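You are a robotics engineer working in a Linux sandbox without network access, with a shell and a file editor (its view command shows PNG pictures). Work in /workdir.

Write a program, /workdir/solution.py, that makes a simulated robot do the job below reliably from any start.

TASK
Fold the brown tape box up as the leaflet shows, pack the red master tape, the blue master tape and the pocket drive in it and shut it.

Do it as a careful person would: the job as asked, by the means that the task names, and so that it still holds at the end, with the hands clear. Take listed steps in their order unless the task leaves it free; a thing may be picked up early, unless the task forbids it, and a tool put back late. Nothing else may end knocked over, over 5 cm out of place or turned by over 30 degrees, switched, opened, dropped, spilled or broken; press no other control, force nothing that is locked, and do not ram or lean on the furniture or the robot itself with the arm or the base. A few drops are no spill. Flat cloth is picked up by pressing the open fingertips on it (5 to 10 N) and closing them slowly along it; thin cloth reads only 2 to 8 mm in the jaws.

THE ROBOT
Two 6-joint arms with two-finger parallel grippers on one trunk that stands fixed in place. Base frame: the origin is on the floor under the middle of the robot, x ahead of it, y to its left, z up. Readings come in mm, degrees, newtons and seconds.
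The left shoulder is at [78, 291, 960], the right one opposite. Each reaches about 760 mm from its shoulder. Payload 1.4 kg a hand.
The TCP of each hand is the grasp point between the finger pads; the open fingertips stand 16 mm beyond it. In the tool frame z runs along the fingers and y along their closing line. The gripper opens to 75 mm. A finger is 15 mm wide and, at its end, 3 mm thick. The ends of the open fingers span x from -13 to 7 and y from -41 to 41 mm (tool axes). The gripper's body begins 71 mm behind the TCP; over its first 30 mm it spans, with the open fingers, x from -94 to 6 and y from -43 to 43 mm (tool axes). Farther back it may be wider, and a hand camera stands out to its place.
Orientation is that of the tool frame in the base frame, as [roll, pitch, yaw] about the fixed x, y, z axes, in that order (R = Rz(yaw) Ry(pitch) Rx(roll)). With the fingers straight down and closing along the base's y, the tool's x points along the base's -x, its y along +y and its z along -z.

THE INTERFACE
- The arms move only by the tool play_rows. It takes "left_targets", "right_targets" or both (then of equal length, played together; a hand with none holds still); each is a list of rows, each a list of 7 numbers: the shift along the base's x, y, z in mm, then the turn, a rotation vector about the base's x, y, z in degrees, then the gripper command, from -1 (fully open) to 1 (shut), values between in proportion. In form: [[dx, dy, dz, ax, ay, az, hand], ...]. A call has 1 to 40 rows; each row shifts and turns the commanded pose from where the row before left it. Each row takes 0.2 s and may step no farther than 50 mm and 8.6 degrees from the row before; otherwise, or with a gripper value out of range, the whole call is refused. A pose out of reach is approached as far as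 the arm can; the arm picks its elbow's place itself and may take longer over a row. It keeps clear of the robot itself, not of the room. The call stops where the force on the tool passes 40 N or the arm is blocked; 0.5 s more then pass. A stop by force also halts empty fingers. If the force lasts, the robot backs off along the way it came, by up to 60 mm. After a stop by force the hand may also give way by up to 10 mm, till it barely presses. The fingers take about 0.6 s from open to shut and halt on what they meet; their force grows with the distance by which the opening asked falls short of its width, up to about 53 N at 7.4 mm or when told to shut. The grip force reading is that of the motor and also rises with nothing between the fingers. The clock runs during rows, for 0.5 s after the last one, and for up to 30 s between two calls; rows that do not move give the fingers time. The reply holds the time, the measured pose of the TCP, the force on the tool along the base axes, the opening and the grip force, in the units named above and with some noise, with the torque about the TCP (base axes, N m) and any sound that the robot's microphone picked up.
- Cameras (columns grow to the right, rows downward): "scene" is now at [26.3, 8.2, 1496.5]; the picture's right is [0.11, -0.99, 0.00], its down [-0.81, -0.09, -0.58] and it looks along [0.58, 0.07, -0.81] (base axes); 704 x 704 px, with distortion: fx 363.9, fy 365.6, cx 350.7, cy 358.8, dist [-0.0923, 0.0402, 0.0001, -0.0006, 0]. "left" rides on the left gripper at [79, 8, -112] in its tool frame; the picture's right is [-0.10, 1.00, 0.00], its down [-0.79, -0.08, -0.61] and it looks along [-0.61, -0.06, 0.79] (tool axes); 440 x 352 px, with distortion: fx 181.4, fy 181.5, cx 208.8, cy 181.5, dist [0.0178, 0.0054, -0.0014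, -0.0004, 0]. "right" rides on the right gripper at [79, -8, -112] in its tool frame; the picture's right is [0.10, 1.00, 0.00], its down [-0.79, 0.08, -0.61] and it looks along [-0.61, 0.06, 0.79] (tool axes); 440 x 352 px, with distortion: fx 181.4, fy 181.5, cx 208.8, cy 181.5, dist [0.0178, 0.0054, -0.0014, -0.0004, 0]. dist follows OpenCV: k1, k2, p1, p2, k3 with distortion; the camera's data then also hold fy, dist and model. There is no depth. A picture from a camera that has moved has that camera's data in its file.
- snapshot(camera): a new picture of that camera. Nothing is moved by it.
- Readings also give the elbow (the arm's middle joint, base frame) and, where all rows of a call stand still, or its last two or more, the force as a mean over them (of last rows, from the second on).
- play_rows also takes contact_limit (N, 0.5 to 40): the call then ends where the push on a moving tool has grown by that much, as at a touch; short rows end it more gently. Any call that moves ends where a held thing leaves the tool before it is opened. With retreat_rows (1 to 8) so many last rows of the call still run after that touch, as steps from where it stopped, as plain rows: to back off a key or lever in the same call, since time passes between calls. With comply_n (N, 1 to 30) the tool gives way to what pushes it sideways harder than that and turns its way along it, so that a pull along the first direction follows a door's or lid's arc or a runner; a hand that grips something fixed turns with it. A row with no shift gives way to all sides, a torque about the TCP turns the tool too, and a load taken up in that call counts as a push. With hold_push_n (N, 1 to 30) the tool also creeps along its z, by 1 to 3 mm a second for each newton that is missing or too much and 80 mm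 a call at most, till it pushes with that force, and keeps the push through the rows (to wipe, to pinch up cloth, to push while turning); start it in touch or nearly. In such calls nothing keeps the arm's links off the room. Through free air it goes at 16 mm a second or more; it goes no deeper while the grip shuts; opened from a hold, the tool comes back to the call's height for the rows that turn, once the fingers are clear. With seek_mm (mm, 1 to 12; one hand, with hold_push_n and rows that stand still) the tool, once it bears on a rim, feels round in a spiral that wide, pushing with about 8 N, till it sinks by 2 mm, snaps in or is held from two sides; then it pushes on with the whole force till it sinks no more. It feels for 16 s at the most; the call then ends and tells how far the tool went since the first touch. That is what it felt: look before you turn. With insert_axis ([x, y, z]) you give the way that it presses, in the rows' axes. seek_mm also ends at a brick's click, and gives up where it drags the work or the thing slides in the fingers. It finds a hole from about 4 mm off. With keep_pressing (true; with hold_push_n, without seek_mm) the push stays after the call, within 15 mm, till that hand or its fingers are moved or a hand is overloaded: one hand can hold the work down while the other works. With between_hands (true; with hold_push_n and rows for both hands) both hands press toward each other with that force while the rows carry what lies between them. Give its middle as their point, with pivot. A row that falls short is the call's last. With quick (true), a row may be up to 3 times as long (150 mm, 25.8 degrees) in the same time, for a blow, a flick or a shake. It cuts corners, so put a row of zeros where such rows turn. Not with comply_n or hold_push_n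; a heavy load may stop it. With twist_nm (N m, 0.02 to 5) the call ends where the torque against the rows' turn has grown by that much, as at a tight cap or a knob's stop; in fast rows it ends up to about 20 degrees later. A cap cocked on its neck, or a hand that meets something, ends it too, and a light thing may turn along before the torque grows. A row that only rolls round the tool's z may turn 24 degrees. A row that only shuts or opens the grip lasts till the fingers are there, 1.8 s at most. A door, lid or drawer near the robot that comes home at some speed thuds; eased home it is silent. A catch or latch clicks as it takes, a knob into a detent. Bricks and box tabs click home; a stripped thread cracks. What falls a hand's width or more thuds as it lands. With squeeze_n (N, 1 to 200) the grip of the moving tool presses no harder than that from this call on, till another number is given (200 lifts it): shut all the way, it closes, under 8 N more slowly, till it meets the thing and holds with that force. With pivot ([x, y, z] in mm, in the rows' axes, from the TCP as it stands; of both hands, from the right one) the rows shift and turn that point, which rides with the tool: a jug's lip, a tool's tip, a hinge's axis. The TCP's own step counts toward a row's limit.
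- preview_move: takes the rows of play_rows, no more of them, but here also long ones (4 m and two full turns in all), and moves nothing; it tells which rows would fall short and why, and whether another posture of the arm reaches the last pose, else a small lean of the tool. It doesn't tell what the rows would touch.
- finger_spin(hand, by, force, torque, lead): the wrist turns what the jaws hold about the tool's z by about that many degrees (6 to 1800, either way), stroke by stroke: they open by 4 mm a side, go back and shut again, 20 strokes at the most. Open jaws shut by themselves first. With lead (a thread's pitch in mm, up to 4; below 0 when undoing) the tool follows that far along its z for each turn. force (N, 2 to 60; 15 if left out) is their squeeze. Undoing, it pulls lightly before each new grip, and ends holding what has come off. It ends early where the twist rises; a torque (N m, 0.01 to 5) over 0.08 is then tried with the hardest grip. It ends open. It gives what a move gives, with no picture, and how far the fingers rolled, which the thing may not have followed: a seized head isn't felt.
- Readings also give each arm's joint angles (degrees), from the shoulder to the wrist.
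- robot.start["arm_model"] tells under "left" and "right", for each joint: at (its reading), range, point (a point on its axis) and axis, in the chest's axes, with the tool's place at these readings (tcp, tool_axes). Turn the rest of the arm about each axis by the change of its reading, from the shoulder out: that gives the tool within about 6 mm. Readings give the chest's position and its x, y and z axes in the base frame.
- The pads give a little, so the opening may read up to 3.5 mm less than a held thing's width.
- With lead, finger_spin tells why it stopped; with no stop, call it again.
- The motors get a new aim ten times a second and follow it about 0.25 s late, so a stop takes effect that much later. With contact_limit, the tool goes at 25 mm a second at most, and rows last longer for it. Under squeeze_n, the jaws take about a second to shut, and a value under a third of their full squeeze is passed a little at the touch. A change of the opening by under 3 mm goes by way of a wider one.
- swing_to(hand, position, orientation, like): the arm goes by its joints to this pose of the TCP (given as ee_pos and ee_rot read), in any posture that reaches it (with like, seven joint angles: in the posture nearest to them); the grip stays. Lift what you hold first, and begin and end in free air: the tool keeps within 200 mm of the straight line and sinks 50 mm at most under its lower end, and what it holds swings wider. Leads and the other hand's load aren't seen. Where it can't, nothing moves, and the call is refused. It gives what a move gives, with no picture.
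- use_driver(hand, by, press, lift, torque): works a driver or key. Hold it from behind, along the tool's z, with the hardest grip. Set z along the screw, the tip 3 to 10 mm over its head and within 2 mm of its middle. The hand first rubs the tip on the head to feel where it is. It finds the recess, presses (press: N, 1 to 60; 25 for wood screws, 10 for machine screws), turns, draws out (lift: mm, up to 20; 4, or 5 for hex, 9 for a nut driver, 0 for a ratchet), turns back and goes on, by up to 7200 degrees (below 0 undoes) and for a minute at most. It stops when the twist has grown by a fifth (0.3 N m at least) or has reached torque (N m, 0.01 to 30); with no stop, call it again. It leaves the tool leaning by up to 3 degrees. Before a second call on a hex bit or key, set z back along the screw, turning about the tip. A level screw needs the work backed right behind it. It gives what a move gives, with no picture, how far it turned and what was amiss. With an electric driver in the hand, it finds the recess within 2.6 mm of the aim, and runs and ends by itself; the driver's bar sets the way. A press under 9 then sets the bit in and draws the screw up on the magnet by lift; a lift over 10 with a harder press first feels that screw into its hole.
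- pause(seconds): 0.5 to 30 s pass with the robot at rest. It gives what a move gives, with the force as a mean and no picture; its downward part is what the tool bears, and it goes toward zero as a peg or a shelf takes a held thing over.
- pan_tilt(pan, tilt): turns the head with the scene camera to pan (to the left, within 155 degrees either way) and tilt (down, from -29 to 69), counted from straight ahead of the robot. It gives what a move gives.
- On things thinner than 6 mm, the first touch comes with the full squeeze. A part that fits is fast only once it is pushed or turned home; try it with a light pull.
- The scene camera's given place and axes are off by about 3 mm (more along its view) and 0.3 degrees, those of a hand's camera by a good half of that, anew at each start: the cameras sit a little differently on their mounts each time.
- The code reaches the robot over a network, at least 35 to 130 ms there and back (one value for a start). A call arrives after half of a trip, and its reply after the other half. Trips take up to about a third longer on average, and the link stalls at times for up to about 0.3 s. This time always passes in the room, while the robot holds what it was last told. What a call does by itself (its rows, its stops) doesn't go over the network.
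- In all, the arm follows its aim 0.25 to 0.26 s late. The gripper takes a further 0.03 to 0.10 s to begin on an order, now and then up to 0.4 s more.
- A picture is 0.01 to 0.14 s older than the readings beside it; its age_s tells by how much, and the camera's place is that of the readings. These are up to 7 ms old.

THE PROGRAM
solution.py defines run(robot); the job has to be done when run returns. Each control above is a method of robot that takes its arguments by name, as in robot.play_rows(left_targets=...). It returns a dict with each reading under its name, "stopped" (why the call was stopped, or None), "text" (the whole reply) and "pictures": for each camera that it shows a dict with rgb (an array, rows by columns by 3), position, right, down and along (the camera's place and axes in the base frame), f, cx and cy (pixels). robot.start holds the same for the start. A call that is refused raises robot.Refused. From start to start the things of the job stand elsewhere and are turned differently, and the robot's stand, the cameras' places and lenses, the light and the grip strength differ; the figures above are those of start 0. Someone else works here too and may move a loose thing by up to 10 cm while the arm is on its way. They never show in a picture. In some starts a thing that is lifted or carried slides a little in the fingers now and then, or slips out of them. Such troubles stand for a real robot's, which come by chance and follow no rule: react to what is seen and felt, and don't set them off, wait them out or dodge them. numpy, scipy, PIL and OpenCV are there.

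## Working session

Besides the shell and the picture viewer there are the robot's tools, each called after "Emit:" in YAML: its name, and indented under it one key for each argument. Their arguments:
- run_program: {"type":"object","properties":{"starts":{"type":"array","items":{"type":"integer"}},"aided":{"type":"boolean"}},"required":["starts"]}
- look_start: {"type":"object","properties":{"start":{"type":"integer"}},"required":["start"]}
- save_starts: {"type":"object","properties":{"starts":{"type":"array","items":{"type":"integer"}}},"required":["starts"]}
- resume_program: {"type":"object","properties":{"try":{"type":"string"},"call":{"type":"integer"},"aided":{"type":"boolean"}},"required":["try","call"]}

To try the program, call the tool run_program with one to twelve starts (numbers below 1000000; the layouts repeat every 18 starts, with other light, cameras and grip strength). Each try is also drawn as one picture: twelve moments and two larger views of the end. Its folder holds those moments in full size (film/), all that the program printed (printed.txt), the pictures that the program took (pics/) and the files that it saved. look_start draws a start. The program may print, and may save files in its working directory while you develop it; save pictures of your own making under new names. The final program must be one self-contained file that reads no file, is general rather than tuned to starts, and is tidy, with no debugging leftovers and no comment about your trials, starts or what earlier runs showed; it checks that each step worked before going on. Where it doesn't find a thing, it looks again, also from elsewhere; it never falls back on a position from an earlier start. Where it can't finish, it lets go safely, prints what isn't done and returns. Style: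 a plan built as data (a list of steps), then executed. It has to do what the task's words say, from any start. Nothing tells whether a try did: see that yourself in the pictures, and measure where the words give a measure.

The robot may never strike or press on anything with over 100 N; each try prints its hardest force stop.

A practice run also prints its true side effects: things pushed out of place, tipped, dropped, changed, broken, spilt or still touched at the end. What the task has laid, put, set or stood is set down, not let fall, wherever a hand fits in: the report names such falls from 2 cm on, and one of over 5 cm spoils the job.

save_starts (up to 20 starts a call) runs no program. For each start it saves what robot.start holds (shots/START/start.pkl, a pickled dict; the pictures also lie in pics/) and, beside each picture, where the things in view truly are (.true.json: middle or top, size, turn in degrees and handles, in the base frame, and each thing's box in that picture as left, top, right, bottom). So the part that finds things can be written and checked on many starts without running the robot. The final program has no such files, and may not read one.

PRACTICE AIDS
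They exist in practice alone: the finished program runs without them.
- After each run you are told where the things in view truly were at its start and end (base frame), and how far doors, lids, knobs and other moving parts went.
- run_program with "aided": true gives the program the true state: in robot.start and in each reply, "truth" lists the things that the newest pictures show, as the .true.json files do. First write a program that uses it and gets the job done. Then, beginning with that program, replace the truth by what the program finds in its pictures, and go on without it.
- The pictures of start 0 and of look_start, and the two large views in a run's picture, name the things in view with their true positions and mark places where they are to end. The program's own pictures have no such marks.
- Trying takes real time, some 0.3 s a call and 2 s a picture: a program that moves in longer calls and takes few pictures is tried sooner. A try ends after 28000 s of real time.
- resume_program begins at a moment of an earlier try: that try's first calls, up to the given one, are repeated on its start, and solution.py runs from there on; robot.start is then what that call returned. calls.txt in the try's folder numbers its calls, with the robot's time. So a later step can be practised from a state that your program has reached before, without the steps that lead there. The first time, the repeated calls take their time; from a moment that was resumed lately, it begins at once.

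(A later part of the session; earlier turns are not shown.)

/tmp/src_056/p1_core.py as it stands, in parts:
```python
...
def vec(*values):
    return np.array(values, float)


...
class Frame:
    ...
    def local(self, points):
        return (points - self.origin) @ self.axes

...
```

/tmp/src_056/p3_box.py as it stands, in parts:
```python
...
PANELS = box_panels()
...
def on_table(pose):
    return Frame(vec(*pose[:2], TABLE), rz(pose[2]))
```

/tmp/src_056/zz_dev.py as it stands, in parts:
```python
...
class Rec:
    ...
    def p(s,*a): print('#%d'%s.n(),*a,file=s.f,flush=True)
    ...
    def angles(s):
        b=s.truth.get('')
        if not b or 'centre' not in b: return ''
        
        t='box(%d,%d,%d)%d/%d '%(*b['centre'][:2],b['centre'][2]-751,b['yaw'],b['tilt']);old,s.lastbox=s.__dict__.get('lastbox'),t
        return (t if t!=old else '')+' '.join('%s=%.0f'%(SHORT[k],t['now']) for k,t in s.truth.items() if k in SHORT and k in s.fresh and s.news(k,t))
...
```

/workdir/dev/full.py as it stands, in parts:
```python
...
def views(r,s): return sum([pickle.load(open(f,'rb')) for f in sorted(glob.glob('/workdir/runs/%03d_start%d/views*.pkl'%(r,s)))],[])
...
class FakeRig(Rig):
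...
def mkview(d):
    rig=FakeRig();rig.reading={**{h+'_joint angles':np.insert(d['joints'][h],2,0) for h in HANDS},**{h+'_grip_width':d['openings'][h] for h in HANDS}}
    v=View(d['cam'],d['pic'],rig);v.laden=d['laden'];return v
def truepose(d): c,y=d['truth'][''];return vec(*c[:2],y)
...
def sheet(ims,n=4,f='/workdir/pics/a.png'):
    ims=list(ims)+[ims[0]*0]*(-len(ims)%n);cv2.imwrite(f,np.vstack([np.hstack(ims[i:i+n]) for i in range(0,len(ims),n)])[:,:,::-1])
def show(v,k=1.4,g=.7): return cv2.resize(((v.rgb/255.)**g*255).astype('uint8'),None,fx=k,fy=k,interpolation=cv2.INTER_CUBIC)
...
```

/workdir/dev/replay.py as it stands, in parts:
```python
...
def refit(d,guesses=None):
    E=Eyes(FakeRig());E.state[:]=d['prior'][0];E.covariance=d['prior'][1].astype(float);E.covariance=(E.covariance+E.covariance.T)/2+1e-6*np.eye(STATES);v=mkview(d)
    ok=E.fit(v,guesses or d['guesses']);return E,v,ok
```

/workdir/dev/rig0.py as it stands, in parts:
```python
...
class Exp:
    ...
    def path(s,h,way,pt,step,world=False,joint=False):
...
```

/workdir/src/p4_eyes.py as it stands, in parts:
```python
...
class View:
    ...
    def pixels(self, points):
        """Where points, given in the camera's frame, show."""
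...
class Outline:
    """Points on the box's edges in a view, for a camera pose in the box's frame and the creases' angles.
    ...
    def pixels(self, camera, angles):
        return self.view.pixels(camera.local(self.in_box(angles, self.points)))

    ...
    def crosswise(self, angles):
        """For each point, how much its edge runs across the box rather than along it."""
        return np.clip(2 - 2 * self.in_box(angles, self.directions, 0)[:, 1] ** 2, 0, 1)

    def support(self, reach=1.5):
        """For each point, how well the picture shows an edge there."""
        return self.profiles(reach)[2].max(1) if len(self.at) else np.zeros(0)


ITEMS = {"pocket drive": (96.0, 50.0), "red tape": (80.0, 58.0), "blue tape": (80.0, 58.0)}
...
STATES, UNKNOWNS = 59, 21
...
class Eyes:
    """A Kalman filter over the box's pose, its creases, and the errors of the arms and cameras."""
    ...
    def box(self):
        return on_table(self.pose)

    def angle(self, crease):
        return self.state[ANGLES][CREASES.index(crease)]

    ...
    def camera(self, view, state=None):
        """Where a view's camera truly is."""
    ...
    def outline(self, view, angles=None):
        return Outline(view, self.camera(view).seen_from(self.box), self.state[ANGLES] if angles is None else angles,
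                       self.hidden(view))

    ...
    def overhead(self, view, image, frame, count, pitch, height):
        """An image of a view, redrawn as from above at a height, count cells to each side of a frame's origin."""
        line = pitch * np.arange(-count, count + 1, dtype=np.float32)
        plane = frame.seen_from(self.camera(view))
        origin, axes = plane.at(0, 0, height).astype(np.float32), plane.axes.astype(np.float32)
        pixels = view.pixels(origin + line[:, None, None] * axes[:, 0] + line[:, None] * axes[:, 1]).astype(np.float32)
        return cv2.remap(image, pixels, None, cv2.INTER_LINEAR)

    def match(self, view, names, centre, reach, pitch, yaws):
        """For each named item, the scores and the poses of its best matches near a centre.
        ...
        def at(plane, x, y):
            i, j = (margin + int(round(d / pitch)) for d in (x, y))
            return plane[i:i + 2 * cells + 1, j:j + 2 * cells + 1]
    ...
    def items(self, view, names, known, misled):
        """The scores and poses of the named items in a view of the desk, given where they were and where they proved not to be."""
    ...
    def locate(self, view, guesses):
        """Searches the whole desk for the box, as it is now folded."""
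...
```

```bash
cd /workdir; for s in 93 97 103 105; do echo == $s; sed -n '/roll and lock/,/far wing/p' runs/057_start$s/log.txt | grep -v -E '^#[0-9]+ (d[0-9]+ r|f\[)' | cut -c1-190 | head -40; done; cat runs/057_start104/log.txt | cut -c1-160
```

```text
== 93
#199 ===== roll and lock the front wall t=419 
#207   moved box(397,123,0)0/0 
#214 lifted l want [-64 -96  58] is [-63 -94  56] F [-2  1  0] w2 box(395,120,20)1/9 nFE=90 
#215 under r want [ -10 -188   12] is [ -11 -191   10] F [ 2 -2  0] w0 box(387,127,21)4/10 nFE=87 
#221 square l want [-35  45   1] is [-43  50   1] F [-1  0 25] w56 box(387,130,0)4/0 nS=92 IW=2 FW=6 WT=3 
#226   hinge error 3
#245   (the held thing left the tool;)
#246   (the held thing left the tool;)
#247   (the held thing left the tool;)
#248   (the held thing left the tool;)
#252 TROUBLE a move was stopped: stopped in row 2 (right hand): the held thing left the tool; the commanded pose is now the measured one box(388,148,0)4/0 nS=86 nFE=87 IW=23 FW=52 WT=57 fFE=
#261 look l    0.71 0.80 s1 n198 d[0.1 2.7 0.3] IW:44/23 WT:38/57
#266   moved box(398,127,1)0/0 
#269 look l    0.83 0.84 s4 n195 d[ 1.2  2.6 -0.1] IW:43/23 WT:37/57
#271 square l want [-35  45   1] is [-42  48   1] F [ 0  0 24] w54 box(398,128,0)0/0 nS=91 
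#274 look r    0.89 0.70 s1 n225 d[1.7 1.1 0.1] IW:43/23 WT:38/57
#285   (the held thing left the tool;)
#288   (the held thing left the tool;)
#293 shut r want [-10 -99  10] is [-10 -94  23] F [ 0 -5  4] w14 IW=98 FW=90 WT=73 
#297 shut r want [-10 -99  10] is [-10 -96  20] F [-2 -4  4] w9 IW=95 WT=85 
#299 off r want [-10 -94 118] is [-11 -93 117] F [0 0 0] w26  
#306 TROUBLE the inner wall did not lock box(399,128,0)0/0 
#314 look r    0.75 0.89 s1 n348 d[ 0.5  3.1 -0.2] IW:69/94 WT:34/85
#315 top r want [-10 -81  48] is [-10 -84  45] F [-1  0 17] w0 box(399,128,1)0/0 IW=90 WT=89 
#319 TROUBLE the inner wall did not lock box(398,128,1)0/0 
#321 END 
#321 wall 543 sim 633.3
== 97
#223 ===== roll and lock the front wall t=459 
#231   moved box(399,120,1)0/0 
#238 lifted l want [-64 -96  58] is [-63 -96  59] F [-2  2 -1] w2 box(398,116,20)0/9 nFE=90 FW=0 
#239 under r want [ -10 -188   12] is [  -9 -191    9] F [ 0 -1  0] w0 box(389,124,21)3/10 nFE=86 
#245 square l want [-35  45   1] is [-42  48   0] F [-3  1 25] w53 box(389,128,0)3/0 nS=92 IW=2 WT=3 FW=6 
#250   hinge error 4
#265   (the held thing left the tool;)
#272 shut r want [-10 -99  10] is [-10 -97  22] F [-1 -5  4] w15 box(390,129,0)4/0 IW=91 WT=76 fS=89 
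#276 shut r want [-10 -99  10] is [ -10 -100   20] F [ 0 -4  4] w8 IW=109 WT=71 
#280 shut r want [-10 -99  10] is [-10 -99  18] F [-1 -5  4] w9 IW=97 WT=84 
#282 off r want [-10 -94 118] is [-10 -94 115] F [-3 -2  0] w26  
#289 TROUBLE the inner wall did not lock 
#297 look r    0.75 0.79 s1 n340 d[-2.2  4.5 -0.1] IW:72/96 WT:36/83
#298 top r want [-10 -81  48] is [-10 -85  45] F [-2  1 16] w0 box(390,129,1)4/0 IW=93 WT=87 
#302 TROUBLE the inner wall did not lock box(390,128,1)4/0 
#310 look l    0.73 0.82 s1 n228 d[-3.2  4.6 -0.1] IW:74/92 WT:35/87 FW:54/90
#315   moved box(401,124,0)0/0 
#318 look l    0.82 0.75 s10 n212 d[-1.4  3.6  0.2] IW:80/92 WT:41/87 FW:38/90
#320 square l want [-35  45   1] is [-41  47   1] F [-2  0 24] w53 box(400,123,0)0/0  
#323 look r    0.48 0.85 s1 n199 d[-2.1  4.3 -0.2] IW:81/92 WT:41/87 FW:38/90
#340 shut r want [-10 -99  10] is [-11 -95  16] F [ 2 -1  2] w9 IW=94 
#344 shut r want [-10 -99  10] is [-12 -95  13] F [-3 -3  1] w9 IW=91 WT=89 
#348 shut r want [-10 -99  10] is [-12 -95  12] F [-2 -3  1] w9 box(401,123,0)0/0 IW=90 WT=91 
#352 shut r want [-10 -99  10] is [-12 -95   5] F [-2 -3 -2] w9  
#357 off r want [-10 -94 118] is [-10 -94 119] F [-1  0 -1] w26 box(402,124,0)0/0  
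#362 TROUBLE the inner wall did not lock 
#364 END 
#364 wall 610 sim 697.5
== 103
#224 ===== roll and lock the front wall t=474 
#232   moved box(403,123,1)1/0 
#239 lifted l want [-64 -96  58] is [-61 -96  55] F [-2  2  0] w2 box(401,118,20)1/9 nFE=90 IW=0 
#240 under r want [ -10 -188   12] is [  -6 -189    9] F [0 0 0] w0 box(388,129,21)6/11 nS=83 nFE=85 
#244 look l    0.48 0.71 s7 n209 d[-0.4 -2.   1.2] 
#247 look l    0.56 0.73 s2 n200 d[-0.5 -4.5  1.2] 
#249 square l want [-35  45   1] is [-40  48   0] F [-3  1 27] w58 box(389,133,0)6/0 nS=92 FW=6 WT=3 IW=2 
#253   hinge error 9
#266   (the held thing left the tool;)
#267   (the held thing left the tool;)
#278 shut r want [-10 -99  10] is [-11 -94  20] F [ 1 -1  3] w9 WT=71 IW=109 
#282 shut r want [-10 -99  10] is [-11 -94  18] F [-3 -3  1] w9 box(391,134,0)6/0 WT=81 IW=100 ['heard: click, click']
#284 off r want [-10 -95 118] is [-14 -96 116] F [-4 -3 -1] w26  
#291 TROUBLE the inner wall did not lock 
#299 look l    0.60 0.80 s1 n244 d[-4.8  4.   0.2] FW:69/90 WT:45/81 IW:13/98
#304   moved box(403,124,1)1/0 
#307 look l    0.74 0.79 s4 n209 d[-3.2  3.2 -0.6] FW:69/90 WT:43/81 IW:12/98
#309 square l want [-35  45   1] is [-43  47   1] F [-2  2 25] w52 box(403,124,0)1/0  
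#312 look r    0.60 0.88 s1 n212 d[-3.8  4.7 -0.8] FW:70/90 WT:43/81 IW:12/98
#318   hinge error 9
#331 shut r want [-10 -99  10] is [ -14 -104   14] F [ 0 -2  0] w9 FW=90 
#335 shut r want [-10 -99  10] is [ -13 -103   12] F [-2 -5 -2] w8 box(404,125,0)1/0 WT=84 
#339 shut r want [-10 -99  10] is [ -13 -103   10] F [-3 -5  0] w9 WT=85 IW=96 
#343 shut r want [-10 -99  10] is [ -12 -103    9] F [-1 -5  0] w8 WT=87 IW=94 
#348 off r want [-10 -94 118] is [-11 -97 114] F [4 3 0] w26 box(405,126,0)1/0  
#353 TROUBLE the inner wall did not lock 
#361 look r    0.74 0.91 s2 n345 d[-3.6  4.7  0.2] WT:36/86 IW:72/93
#362 top r want [-10 -81  48] is [-13 -83  45] F [-1  2 18] w0 box(405,126,1)1/0 WT=90 IW=89 
#366 TROUBLE the inner wall did not lock 
#368 END 
#368 wall 623 sim 725.0
== 105
#228 ===== roll and lock the front wall t=464 
#231 look l    0.56 0.77 s1 n199 d[-0.  -2.3  0.4] fFE:95/-9
#236   moved box(398,129,0)0/0 
#239 look r    0.79 0.86 s1 n320 d[-0.2 -1.1 -0.1] fFE:94/-9
#242 look l    0.82 0.87 s2 n230 d[-0.5 -2.7  0.3] fFE:94/-9
#243 lifted l want [-64 -96  58] is [-62 -95  57] F [-1  0 -1] w2 box(396,126,19)0/8 nFE=90 fS=87 
#244 under r want [ -10 -188   12] is [  -9 -191    9] F [ 0 -2  0] w0 box(386,135,20)4/10 nFE=86 
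#248 look l    0.64 0.71 s6 n197 d[3.4 0.9 1.4] fFE:94/-9
#251 look l    0.64 0.73 s1 n200 d[ 3.  -0.7  1.5] fFE:94/-9
#253 square l want [-35  45   1] is [-41  50   0] F [-1  0 25] w58 box(386,138,0)4/0 nS=92 FW=6 WT=3 IW=2 
#258   hinge error 6
#277 off r want [-10 -86 118] is [ -8 -87 117] F [ 0 -1  0] w53 box(388,142,0)5/0 FW=52 WT=47 IW=2 fS=78 fFE=-19 
#282 TROUBLE the inner wall did not lock box(389,142,0)5/0 nS=83
#290 look l    0.62 0.78 s0 n188 d[-0.6 -2.6  0.4] FW:62/50 WT:15/47 IW:13/2 fFE:94/-19
#295   moved box(398,133,1)0/0 
#298 look l    0.57 0.76 s3 n184 d[-0.4 -3.  -0.2] FW:59/46 WT:15/47 IW:14/2
#300 square l want [-35  45   1] is [-42  46   1] F [-1  0 24] w53 box(397,133,0)0/0 nS=92 FW=46 fS=82 
#303 look r    0.88 0.80 s4 n220 d[-0.3 -7.2  0.1] FW:58/46 WT:15/46 IW:13/1 fFE:95/-21
#308   hinge error 10
#327 off r want [-10 -84 118] is [-10 -84 115] F [ 1 -1  0] w53 FW=69 WT=54 IW=1 
#332 TROUBLE the inner wall did not lock box(398,133,0)0/0 nS=83
#340 look l    0.62 0.74 s2 n192 d[-0.4 -3.2 -0.2] WT:42/54 IW:14/1
#342 square l want [-35  45   1] is [-41  46   1] F [ 0 -1 24] w56 box(397,133,0)0/0 nS=91 nFE=88 FW=49 
#345 look r    0.88 0.76 s2 n234 d[ 1.9 -2.4  0.3] WT:42/54 IW:14/1 fFE:94/-18
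#350   hinge error 10
#371   (the held thing left the tool;)
#373 shut r want [-10 -99  10] is [  -9 -100    4] F [ 3  0 -1] w9 IW=111 
#377 shut r want [-10 -99  10] is [ -10 -100    4] F [-2 -5 -3] w8 box(401,136,1)1/0 WT=75 IW=106 
#381 shut r want [-10 -99  10] is [ -10 -100    3] F [-2 -6 -2] w9 WT=78 IW=102 
#385 shut r want [-10 -99  10] is [  -9 -100    3] F [-2 -5 -2] w8 box(401,137,0)1/0 WT=81 IW=100 ['heard: click, click']
#387 off r want [-10 -94 118] is [-11 -95 116] F [-5 -3 -1] w26  
#394 ===== fold up the far wing t=719 box(401,137,1)1/0 
#0 ===== find the box and the things t=0 box(331,69,0)7/0 
#3 desk 205.0
#16 item s red tape 0.25 [ 360. -188.  148.] [  0.9 -20.8  34. ]
#16 TROUBLE the red tape is not to be seen 
#24 desk 205.0
#37 item s red tape 0.25 [ 361. -188.  150.] [  1.7 -21.3  36. ]
#37 TROUBLE the red tape is not to be seen 
#45 desk 205.0
#58 item s red tape 0.30 [ 361. -172.  113.] [ 2.1 -4.6 -1. ]
#58 TROUBLE the red tape is not to be seen 
#60 END 
#60 wall 66 sim 91.0
```

```bash
cd /workdir; cat dev/replay.py; python3 - <<'E'
import sys;sys.path.insert(0,'dev')
from full import *
ims=[]
for r,s,lo in ((57,93,299),(57,97,282),(57,103,284),(57,105,277),(57,105,327),(57,105,387)):
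    d=[d for d in views(r,s) if 'found' in d and d['cam']=='scene' and d['n']>lo][0];E=Eyes(FakeRig());E.state[:]=d['state'];v=mkview(d)
    print(s,d['n'],{n:(round(E.angle(n)),round(d['truth'][n])) for n in ('front wall','wall top','inner wall')},E.pose-truepose(d),len(d['guesses']))
    k=3.5;im=show(v,k,.7);o=E.outline(v)
    for u,s_,i in zip(o.at,o.support(),o.inner): cv2.circle(im,tuple(((u+.5)*k-.5).round().astype(int)),1,((0,255,0),(0,120,255))[int(i)] if s_>.5 else (255,0,0),-1)
    c=(v.pixels(E.camera(v).local(E.box.at(0,-50,20)))*k).astype(int);ims.append(im[c[1]-220:c[1]+220,c[0]-290:c[0]+290])
sheet(ims,3)
E
```

```text
import sys;sys.path.insert(0,'/workdir/dev')
from full import *
def refit(d,guesses=None):
    E=Eyes(FakeRig());E.state[:]=d['prior'][0];E.covariance=d['prior'][1].astype(float);E.covariance=(E.covariance+E.covariance.T)/2+1e-6*np.eye(STATES);v=mkview(d)
    ok=E.fit(v,guesses or d['guesses']);return E,v,ok
93 306 {'front wall': (52, 90), 'wall top': (34, 85), 'inner wall': (72, 94)} [1.  2.5 0.1] 5
97 289 {'front wall': (63, 90), 'wall top': (35, 83), 'inner wall': (72, 96)} [-2.5  4.6 -0.3] 5
103 291 {'front wall': (52, 90), 'wall top': (40, 81), 'inner wall': (10, 98)} [-4.7  3.   0.1] 5
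105 282 {'front wall': (62, 50), 'wall top': (14, 47), 'inner wall': (13, 2)} [-0.2 -2.6  0.4] 5
105 332 {'front wall': (51, 50), 'wall top': (43, 54), 'inner wall': (13, 1)} [-0.1 -2.6 -0.2] 5
105 394 {'front wall': (82, 90), 'wall top': (37, 80), 'inner wall': (73, 99)} [ 2.9 -1.4  0.8] 5
```

View /workdir/pics/a.png

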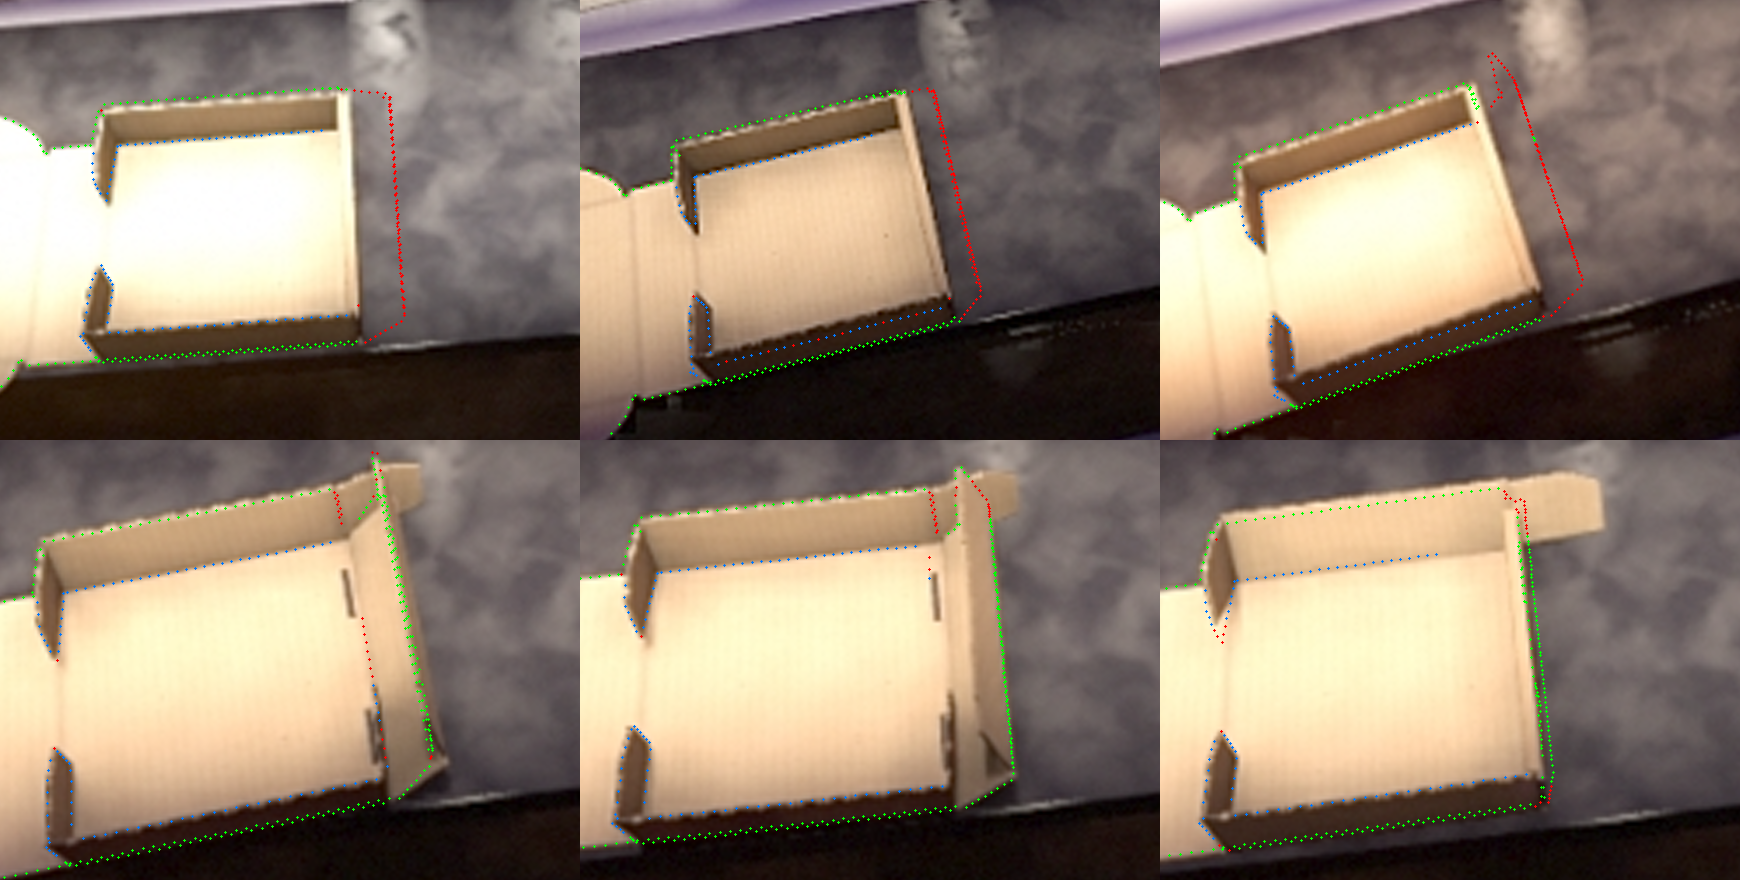

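```bash
cd /workdir; sed -n '/fold in the ears/,/roll and lock/p' runs/057_start105/log.txt | cut -c1-200; grep -h "  ear " runs/05[67]*/log.txt | cut -c1-120 | awk '{print $3,$4}' | tr '\n' ';'; python3 - <<'E'
import sys;sys.path.insert(0,'dev')
from replay import *
for r,s,lo in ((57,93,299),(57,97,282),(57,103,284),(57,94,260)):
    d=[d for d in views(r,s) if 'found' in d and d['cam']=='scene' and d['n']>lo and len(d['guesses'])==5][0]
    for g in d['guesses']+[dict(d['guesses'][0],**{'wall top':90,'inner wall':90})]:
        E,v,ok=refit(d,[g]);print(s,list(g.values())[:3],ok,np.round(E.last[0],2),E.last[1:],[round(E.angle(n)) for n in ('front wall','wall top','inner wall','near front ear','far front ear')])
E
```

```text
#181 ===== fold in the ears t=340 nS=83 nBE=-4 nFE=-4
#181   ears {'fBE': 0, 'nBE': 0, 'fFE': 0, 'nFE': 0} 
#184 look l    0.80 0.87 s1 n239 d[-0.7 -1.6  0.2] fBE:-0/-14 fFE:-0/-14
#189 look s  overview  0.92 0.91 s0 n420 d[-0.5 -2.1  0.2] fBE:-0/-14
#189   moved box(404,130,0)0/0 
#192 look r    0.82 0.83 s1 n313 d[-1.2 -2.2  0. ] fFE:-0/-14
#196 look l    0.63 0.89 s1 n172 d[-1.7 -1.3  0. ] fBE:-0/-14 fFE:-0/-14
#199   ear -4 3.5 box(390,125,1)5/0 fS=85 fBE=152
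#203 look l    0.87 0.84 s16 n116 d[ 2.8  2.6 -0.1] fFE:-0/-14
#206 look l    0.85 0.81 s1 n125 d[ 2.8  0.4 -0.1] fFE:-0/-14
#209   ear -4 2.0 box(389,125,1)5/0 nS=90 nBE=165 fBE=87
#213 look l    0.78 0.78 s1 n202 d[ 0.4 -3.6  0.1] fFE:-0/-14
#216   ear 14 0.0 box(389,126,1)5/0 nS=83 nBE=94 fS=79 fFE=-9
#220 look l    0.73 0.71 s3 n97 d[ 0.  -3.5  0.2] fFE:95/-9
#223   ear -4 2.0 box(389,126,2)5/0 nS=90 nFE=152
#228   ears {'fBE': 88, 'nBE': 93, 'fFE': 95, 'nFE': 85} box(388,126,1)5/0 nS=83
#228 ===== roll and lock the front wall t=464 
-4 3.5;-4 1.7;20 2.0;-4 2.0;-4 3.9;-4 1.9;14 2.0;-4 2.2;-4 2.9;-4 2.2;11 2.2;-4 2.1;-4 3.6;-4 2.1;23 2.1;-4 2.1;-4 3.2;-4 2.3;17 2.1;-4 2.1;-4 3.2;-4 1.8;8 2.1;-4 2.0;-4 3.5;-4 1.8;17 2.4;-4 2.0;-4 4.2;-4 2.0;14 2.0;-4 2.3;-4 3.3;-4 1.8;14 2.2;-4 1.9;-4 3.5;-4 2.0;14 0.0;-4 2.0;-4 3.1;-4 2.1;14 2.4;-4 2.5;-4 4.0;-4 2.3;14 2.1;-4 2.2;-4 3.7;-4 2.0;20 2.4;-4 2.1;-4 3.7;-4 2.0;17 2.5;-4 1.9;-4 3.1;-4 2.1;14 2.2;-4 2.4;-4 3.0;-4 1.9;14 1.9;-4 2.4;-4 3.8;-1 1.9;26 1.9;-9 2.1;93 [90, 82, 98] True [0.9 0.9] (np.float64(3.4818991866241924), 509) [88, 85, 101, 88, 89]
93 [51, 45, 50] True [0.7 0.9] (np.float64(2.978156788061331), 434) [51, 45, 50, 87, 86]
93 [51, 34, 72] True [0.7 0.9] (np.float64(2.982640598273709), 434) [52, 35, 73, 87, 86]
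93 [51, 40, 10] True [0.9 0.9] (np.float64(12.33365250536104), 484) [78, 43, 11, 87, 86]
93 [51, 5, 5] True [0.6 0.9] (np.float64(3.132237119655728), 401) [51, 5, 5, 87, 86]
93 [90, 90, 90] True [0.9 0.9] (np.float64(3.497505970047452), 509) [87, 93, 93, 88, 89]
97 [90, 82, 98] True [0.9 0.9] (np.float64(2.518732777673871), 511) [88, 85, 101, 88, 89]
97 [51, 45, 50] True [0.7 0.9] (np.float64(2.117623335268417), 437) [51, 45, 50, 86, 87]
97 [51, 34, 72] True [0.9 1. ] (np.float64(2.9302850011131794), 487) [59, 34, 72, 86, 87]
97 [51, 40, 10] True [0.9 0.9] (np.float64(1.9848122982414897), 491) [51, 40, 10, 86, 87]
97 [51, 5, 5] True [0.8 0.9] (np.float64(12.032631094135617), 540) [73, 16, 15, 86, 87]
97 [90, 90, 90] True [0.9 0.9] (np.float64(2.517094999599283), 511) [88, 93, 93, 88, 89]
103 [90, 82, 98] True [0.9 0.9] (np.float64(2.513539593829527), 508) [89, 85, 101, 87, 88]
103 [51, 45, 50] True [0.9 0.9] (np.float64(14.368940872509782), 450) [81, 47, 50, 85, 85]
103 [51, 34, 72] True [0.9 0.9] (np.float64(15.206573669582317), 452) [82, 37, 72, 85, 85]
103 [51, 40, 10] True [0.9 0.9] (np.float64(1.768964440331978), 482) [51, 40, 10, 86, 86]
103 [51, 5, 5] True [0.7 0.9] (np.float64(2.0536119117638947), 400) [51, 5, 5, 85, 86]
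103 [90, 90, 90] True [0.9 0.9] (np.float64(2.5217168718274414), 508) [89, 93, 93, 87, 87]Traceback (most recent call last):
  File "<stdin>", line 4, in <module>
IndexError: list index out of range
```

```bash
cd /workdir; python3 - <<'E'
import sys;sys.path.insert(0,'dev')
from replay import *
np.set_printoptions(precision=2)
ot=Eyes.trial
def tr(s,v,h):
    a=[round(s.angle(n)) for n in ('front wall','wall top','inner wall')];p=s.pose;r=ot(s,v,h)
    print('   ',p.round(),a,'->',round(r[0],1),None if r[1] is None else (r[1][:3].round(),r[1][3:6].round()),np.array(s.last[0]),round(s.last[1]),s.last[2]);return r
Eyes.trial=tr
for r,s,lo in ((57,93,299),(57,103,284)):
    d=[d for d in views(r,s) if 'found' in d and d['cam']=='scene' and d['n']>lo and len(d['guesses'])==5][0]
    E=Eyes(FakeRig());E.state[:]=d['prior'][0];E.covariance=d['prior'][1].astype(float);E.covariance=(E.covariance+E.covariance.T)/2+1e-6*np.eye(STATES);v=mkview(d)
    print(s,d['guesses'][0],truepose(d));E.locate(v,d['guesses'])
E
```

```text
93 {'front wall': 90, 'wall top': 82, 'inner wall': 98, 'near front ear': 90, 'far front ear': 90} [399. 128.   0.]
    [400. 129.   0.] [90, 82, 98] -> 75.8 (array([400., 130.,   0.]), array([ 88.,  85., 101.])) [0.9  0.89] 3 509
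    [400. 129.   0.] [51, 45, 50] -> 59.5 (array([400., 130.,   0.]), array([51., 45., 50.])) [0.67 0.88] 3 434
    [400. 129.   0.] [51, 34, 72] -> 80.2 (array([400., 131.,   0.]), array([74., 36., 72.])) [0.9  0.89] 10 481
    [400. 129.   0.] [51, 40, 10] -> 78.9 (array([400., 130.,   0.]), array([51., 40., 10.])) [0.87 0.89] 2 482
    [400. 129.   0.] [51, 5, 5] -> 62.1 (array([400., 131.,   0.]), array([72., 16., 15.])) [0.69 0.89] 12 461
    [396. 158.   0.] [90, 82, 98] -> 73.2 (array([400., 131.,   0.]), array([ 88.,  85., 101.])) [0.9  0.89] 15 507
    [396. 158.   0.] [51, 45, 50] -> 71.9 (array([400., 132.,   0.]), array([51., 46., 50.])) [0.83 0.88] 13 431
    [396. 158.   0.] [51, 34, 72] -> 77.3 (array([400., 132.,   0.]), array([79., 37., 72.])) [0.9  0.89] 24 479
    [396. 158.   0.] [51, 40, 10] -> 74.3 (array([400., 132.,   0.]), array([80., 43., 11.])) [0.88 0.88] 24 482
    [396. 158.   0.] [51, 5, 5] -> 71.5 (array([400., 133.,   0.]), array([73.,  6.,  5.])) [0.86 0.88] 20 511
    [396. 162.  -6.] [90, 82, 98] -> 71.5 (array([394., 130.,  -0.]), array([ 87.,  85., 101.])) [0.9  0.89] 23 507
    [396. 162.  -6.] [51, 45, 50] -> 72.7 (array([395., 132.,   0.]), array([79., 46., 49.])) [0.88 0.89] 32 446
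    [396. 162.  -6.] [51, 34, 72] -> 55.0 (array([395., 131.,  -0.]), array([51., 35., 73.])) [0.67 0.88] 22 434
    [396. 162.  -6.] [51, 40, 10] -> 73.3 (array([395., 131.,   0.]), array([76., 42., 10.])) [0.87 0.89] 30 481
    [396. 162.  -6.] [51, 5, 5] -> 69.5 (array([395., 132.,   0.]), array([77.,  6.,  5.])) [0.86 0.89] 31 511
103 {'front wall': 90, 'wall top': 82, 'inner wall': 98, 'near front ear': 90, 'far front ear': 90} [391. 134.   6.]
    [388. 135.   7.] [90, 82, 98] -> 83.0 (array([386., 137.,   6.]), array([ 89.,  85., 101.])) [0.92 0.91] 3 508
    [388. 135.   7.] [51, 45, 50] -> 67.1 (array([386., 137.,   6.]), array([52., 45., 50.])) [0.71 0.9 ] 2 434
    [388. 135.   7.] [51, 34, 72] -> 86.3 (array([387., 138.,   6.]), array([82., 37., 72.])) [0.93 0.91] 15 451
    [388. 135.   7.] [51, 40, 10] -> 86.6 (array([386., 137.,   6.]), array([51., 40., 10.])) [0.91 0.91] 2 484
    [388. 135.   7.] [51, 5, 5] -> 65.7 (array([386., 137.,   6.]), array([51.,  5.,  5.])) [0.66 0.91] 2 400
    [380. 138.   2.] [90, 82, 98] -> 82.6 (array([385., 136.,   6.]), array([ 89.,  85., 101.])) [0.92 0.91] 4 508
    [380. 138.   2.] [51, 45, 50] -> 84.9 (array([385., 137.,   6.]), array([81., 47., 50.])) [0.92 0.91] 16 450
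    [380. 138.   2.] [51, 34, 72] -> 86.2 (array([385., 137.,   6.]), array([82., 37., 72.])) [0.93 0.91] 17 452
    [380. 138.   2.] [51, 40, 10] -> 86.7 (array([385., 136.,   6.]), array([62., 44., 13.])) [0.91 0.91] 5 485
    [380. 138.   2.] [51, 5, 5] -> 80.1 (array([385., 137.,   6.]), array([84.,  7.,  5.])) [0.89 0.91] 19 513
```

```bash
cd /workdir; python3 - <<'E'
import sys;sys.path.insert(0,'dev')
from replay import *
np.set_printoptions(precision=2)
oi=Outline.__init__
names=list(PANELS)
def ini(s,view,camera,angles,hidden):
    oi(s,view,camera,angles,hidden);sup=s.support();cr=s.crosswise(angles)
    print(angles[:3].round(),{names[p]:(int(((s.panel==p)&(cr>.5)).sum()),round(s.weights[(s.panel==p)&(cr>.5)].sum(),1),round((s.weights*sup)[(s.panel==p)&(cr>.5)].sum(),1)) for p in range(4)})
Outline.__init__=ini
d=[d for d in views(57,103) if 'found' in d and d['cam']=='scene' and d['n']>284 and len(d['guesses'])==5][0]
for g in (0,3,2): E,v,ok=refit(d,[d['guesses'][g]]);print(E.last,E.state[3:6])
E
```

```text
[90. 82. 98.] {'base': (30, np.float64(3.9), np.float64(3.6)), 'front wall': (39, np.float64(5.7), np.float64(5.0)), 'wall top': (30, np.float64(3.8), np.float64(3.7)), 'inner wall': (34, np.float64(8.6), np.float64(8.2))}
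[ 87.  86. 101.] {'base': (30, np.float64(3.2), np.float64(2.9)), 'front wall': (39, np.float64(5.3), np.float64(4.4)), 'wall top': (30, np.float64(3.4), np.float64(3.3)), 'inner wall': (34, np.float64(3.4), np.float64(3.2))}
[ 88.  85. 102.] {'base': (30, np.float64(3.2), np.float64(2.9)), 'front wall': (39, np.float64(4.8), np.float64(4.0)), 'wall top': (30, np.float64(3.2), np.float64(3.1)), 'inner wall': (34, np.float64(3.4), np.float64(3.2))}
[ 88.  85. 102.] {'base': (30, np.float64(3.2), np.float64(2.9)), 'front wall': (39, np.float64(4.8), np.float64(4.0)), 'wall top': (30, np.float64(3.2), np.float64(3.1)), 'inner wall': (34, np.float64(3.4), np.float64(3.2))}
[ 88.  85. 102.] {'base': (30, np.float64(3.2), np.float64(2.9)), 'front wall': (39, np.float64(4.9), np.float64(4.0)), 'wall top': (30, np.float64(3.2), np.float64(3.1)), 'inner wall': (34, np.float64(3.4), np.float64(3.2))}
([np.float64(0.9237560526110156), np.float64(0.9124913647378268)], np.float64(2.513539593829527), 508) [ 88.64  84.95 101.27]
[51. 40. 10.] {'base': (0, np.float64(0.0), np.float64(0.0)), 'front wall': (44, np.float64(10.3), np.float64(1.3)), 'wall top': (31, np.float64(5.2), np.float64(0.7)), 'inner wall': (44, np.float64(9.8), np.float64(1.0))}
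[87. 42. 12.] {'base': (30, np.float64(3.3), np.float64(3.1)), 'front wall': (39, np.float64(6.0), np.float64(5.3)), 'wall top': (31, np.float64(4.7), np.float64(4.5)), 'inner wall': (40, np.float64(9.1), np.float64(6.8))}
[86. 38. 11.] {'base': (30, np.float64(4.5), np.float64(4.2)), 'front wall': (39, np.float64(7.8), np.float64(6.8)), 'wall top': (31, np.float64(4.5), np.float64(4.4)), 'inner wall': (40, np.float64(8.8), np.float64(6.3))}
[86. 38. 10.] {'base': (30, np.float64(3.4), np.float64(3.1)), 'front wall': (40, np.float64(6.7), np.float64(5.7)), 'wall top': (31, np.float64(4.2), np.float64(4.1)), 'inner wall': (40, np.float64(9.0), np.float64(6.4))}
[82. 43. 10.] {'base': (27, np.float64(5.3), np.float64(4.9)), 'front wall': (39, np.float64(9.7), np.float64(8.2)), 'wall top': (31, np.float64(6.9), np.float64(6.7)), 'inner wall': (40, np.float64(9.7), np.float64(7.3))}
([np.float64(0.9066815862705511), np.float64(0.9121135682796423)], np.float64(1.768964440331978), 482) [51.06 40.01 10.  ]
[51. 34. 72.] {'base': (0, np.float64(0.0), np.float64(0.0)), 'front wall': (40, np.float64(9.0), np.float64(1.3)), 'wall top': (31, np.float64(5.3), np.float64(0.8)), 'inner wall': (29, np.float64(4.8), np.float64(0.7))}
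[89. 32. 72.] {'base': (30, np.float64(4.2), np.float64(3.9)), 'front wall': (39, np.float64(5.6), np.float64(5.1)), 'wall top': (31, np.float64(4.2), np.float64(4.1)), 'inner wall': (25, np.float64(10.3), np.float64(9.4))}
[84. 29. 68.] {'base': (30, np.float64(6.0), np.float64(5.6)), 'front wall': (40, np.float64(9.0), np.float64(7.7)), 'wall top': (31, np.float64(6.6), np.float64(6.5)), 'inner wall': (29, np.float64(5.4), np.float64(5.2))}
[86. 26. 68.] {'base': (30, np.float64(5.2), np.float64(4.9)), 'front wall': (45, np.float64(8.5), np.float64(7.4)), 'wall top': (31, np.float64(5.3), np.float64(5.1)), 'inner wall': (29, np.float64(4.7), np.float64(4.6))}
[81. 37. 72.] {'base': (3, np.float64(0.9), np.float64(0.5)), 'front wall': (39, np.float64(9.7), np.float64(8.0)), 'wall top': (31, np.float64(7.7), np.float64(7.3)), 'inner wall': (29, np.float64(10.7), np.float64(10.4))}
([np.float64(0.9256824040032327), np.float64(0.9093674641972102)], np.float64(15.206573669582317), 452) [81.66 36.77 72.34]
```

```bash
cd /workdir; python3 - <<'E'
import sys;sys.path.insert(0,'dev')
from full import *
ims=[]
for r,s,nn in ((57,104,16),):
    d=[d for d in views(r,s) if d.get('item') and d['n']==nn][0];E=Eyes(FakeRig());E.state[:]=d['state'];v=mkview(d)
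    k=5;im=show(v,k,.8);c=(v.pixels(E.camera(v).local(vec(380,-220,760)))*k).astype(int);ims.append(im[c[1]-330:c[1]+330,c[0]-400:c[0]+400])
    for n,m in E.match(v,list(ITEMS),vec(500,-170),380,2.5,np.arange(0,180,6.)).items(): print(n,[(round(a,2),b.round().tolist()) for a,b in m[:4]])
    for yaw in (108,114,120): print(yaw,E.match(v,['red tape'],vec(359,-167),6,1.,[yaw])['red tape'][0])
    ov=E.overhead(v,v.rgb,on_table((359,-167,114)),100,1.,18);print(np.round(ov[100,60:141:8]).tolist())
    ims.append(cv2.resize(np.clip(ov,0,255).astype('uint8'),(800,660)))
sheet(ims,2)
E
grep -h "^#[0-9]* item s" runs/057*/log.txt | cut -c1-100 | head -50
```

```text
pocket drive [(0.49, [510.0, -252.0, 90.0]), (0.49, [511.0, -254.0, 84.0]), (0.4, [509.0, -255.0, 96.0]), (0.38, [510.0, -254.0, 78.0])]
red tape [(0.3, [360.0, -187.0, 150.0]), (0.29, [361.0, -172.0, 114.0]), (0.28, [351.0, -173.0, 126.0]), (0.27, [356.0, -182.0, 132.0])]
blue tape [(0.69, [283.0, -291.0, 138.0]), (0.65, [283.0, -291.0, 132.0]), (0.6, [287.0, -293.0, 144.0]), (0.57, [286.0, -292.0, 126.0])]
108 (0.2711341083049774, array([ 362.8, -168.9,  108. ]))
114 (0.2911231815814972, array([ 360.6, -170.7,  114. ]))
120 (0.2099294364452362, array([ 361. , -170.5,  120. ]))
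[[125.0, 109.0, 98.0], [143.0, 109.0, 95.0], [250.0, 218.0, 211.0], [208.0, 198.0, 198.0], [234.0, 225.0, 222.0], [255.0, 243.0, 240.0], [248.0, 190.0, 184.0], [246.0, 195.0, 192.0], [255.0, 193.0, 193.0], [127.0, 63.0, 56.0], [109.0, 88.0, 81.0]]
#39 item s pocket drive 0.38 [494. -24. 171.] [ 0.3 -1.9  4. ]
#16 item s blue tape 0.48 [ 503. -435.  166.] [-3.7  1.2  5. ]
#16 item s pocket drive 0.42 [ 589. -267.   62.] [-2.2  2.4  4. ]
#26 item s blue tape 0.47 [ 498. -433.  156.] [-9.3  2.7 -5. ]
#16 item s red tape 0.25 [ 360. -188.  148.] [  0.9 -20.8  34. ]
#37 item s red tape 0.25 [ 361. -188.  150.] [  1.7 -21.3  36. ]
#58 item s red tape 0.30 [ 361. -172.  113.] [ 2.1 -4.6 -1. ]
#51 item s pocket drive 0.35 [ 688. -145.  152.] [-14.7   5.2  27. ]
#79 item s blue tape 0.47 [ 462. -408.   -2.] [ 5.5  3.8 -1. ]
#91 item s blue tape 0.47 [ 462. -408.   -1.] [5.5 3.5 0. ]
#91 item s pocket drive 0.33 [ 684. -149.  134.] [-17.    3.1   9. ]
#119 item s blue tape 0.47 [ 462. -411.  177.] [ 5.4  0.8 -2. ]
#624 item s blue tape 0.47 [ 462. -412.    0.] [5.5 0.  1. ]
#643 item s blue tape 0.45 [ 463. -409.   -1.] [5.6 3.5 0. ]
#61 item s blue tape 0.44 [ 614. -130.  103.] [ -6.  -10.9 -15. ]
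#62 item s pocket drive 0.45 [ 510. -167.   30.] [ 0.3  2.1 -2. ]
#16 item s red tape 0.45 [ 393. -102.  149.] [ 3.5  2.4 -1. ]
#16 item s blue tape 0.45 [ 484. -275.   17.] [10.7 -0.2 11. ]
#29 item s blue tape 0.48 [ 477. -274.   13.] [4.1 1.1 7. ]
#42 item s blue tape 0.47 [ 479. -275.   15.] [ 5.6 -0.   9. ]
```

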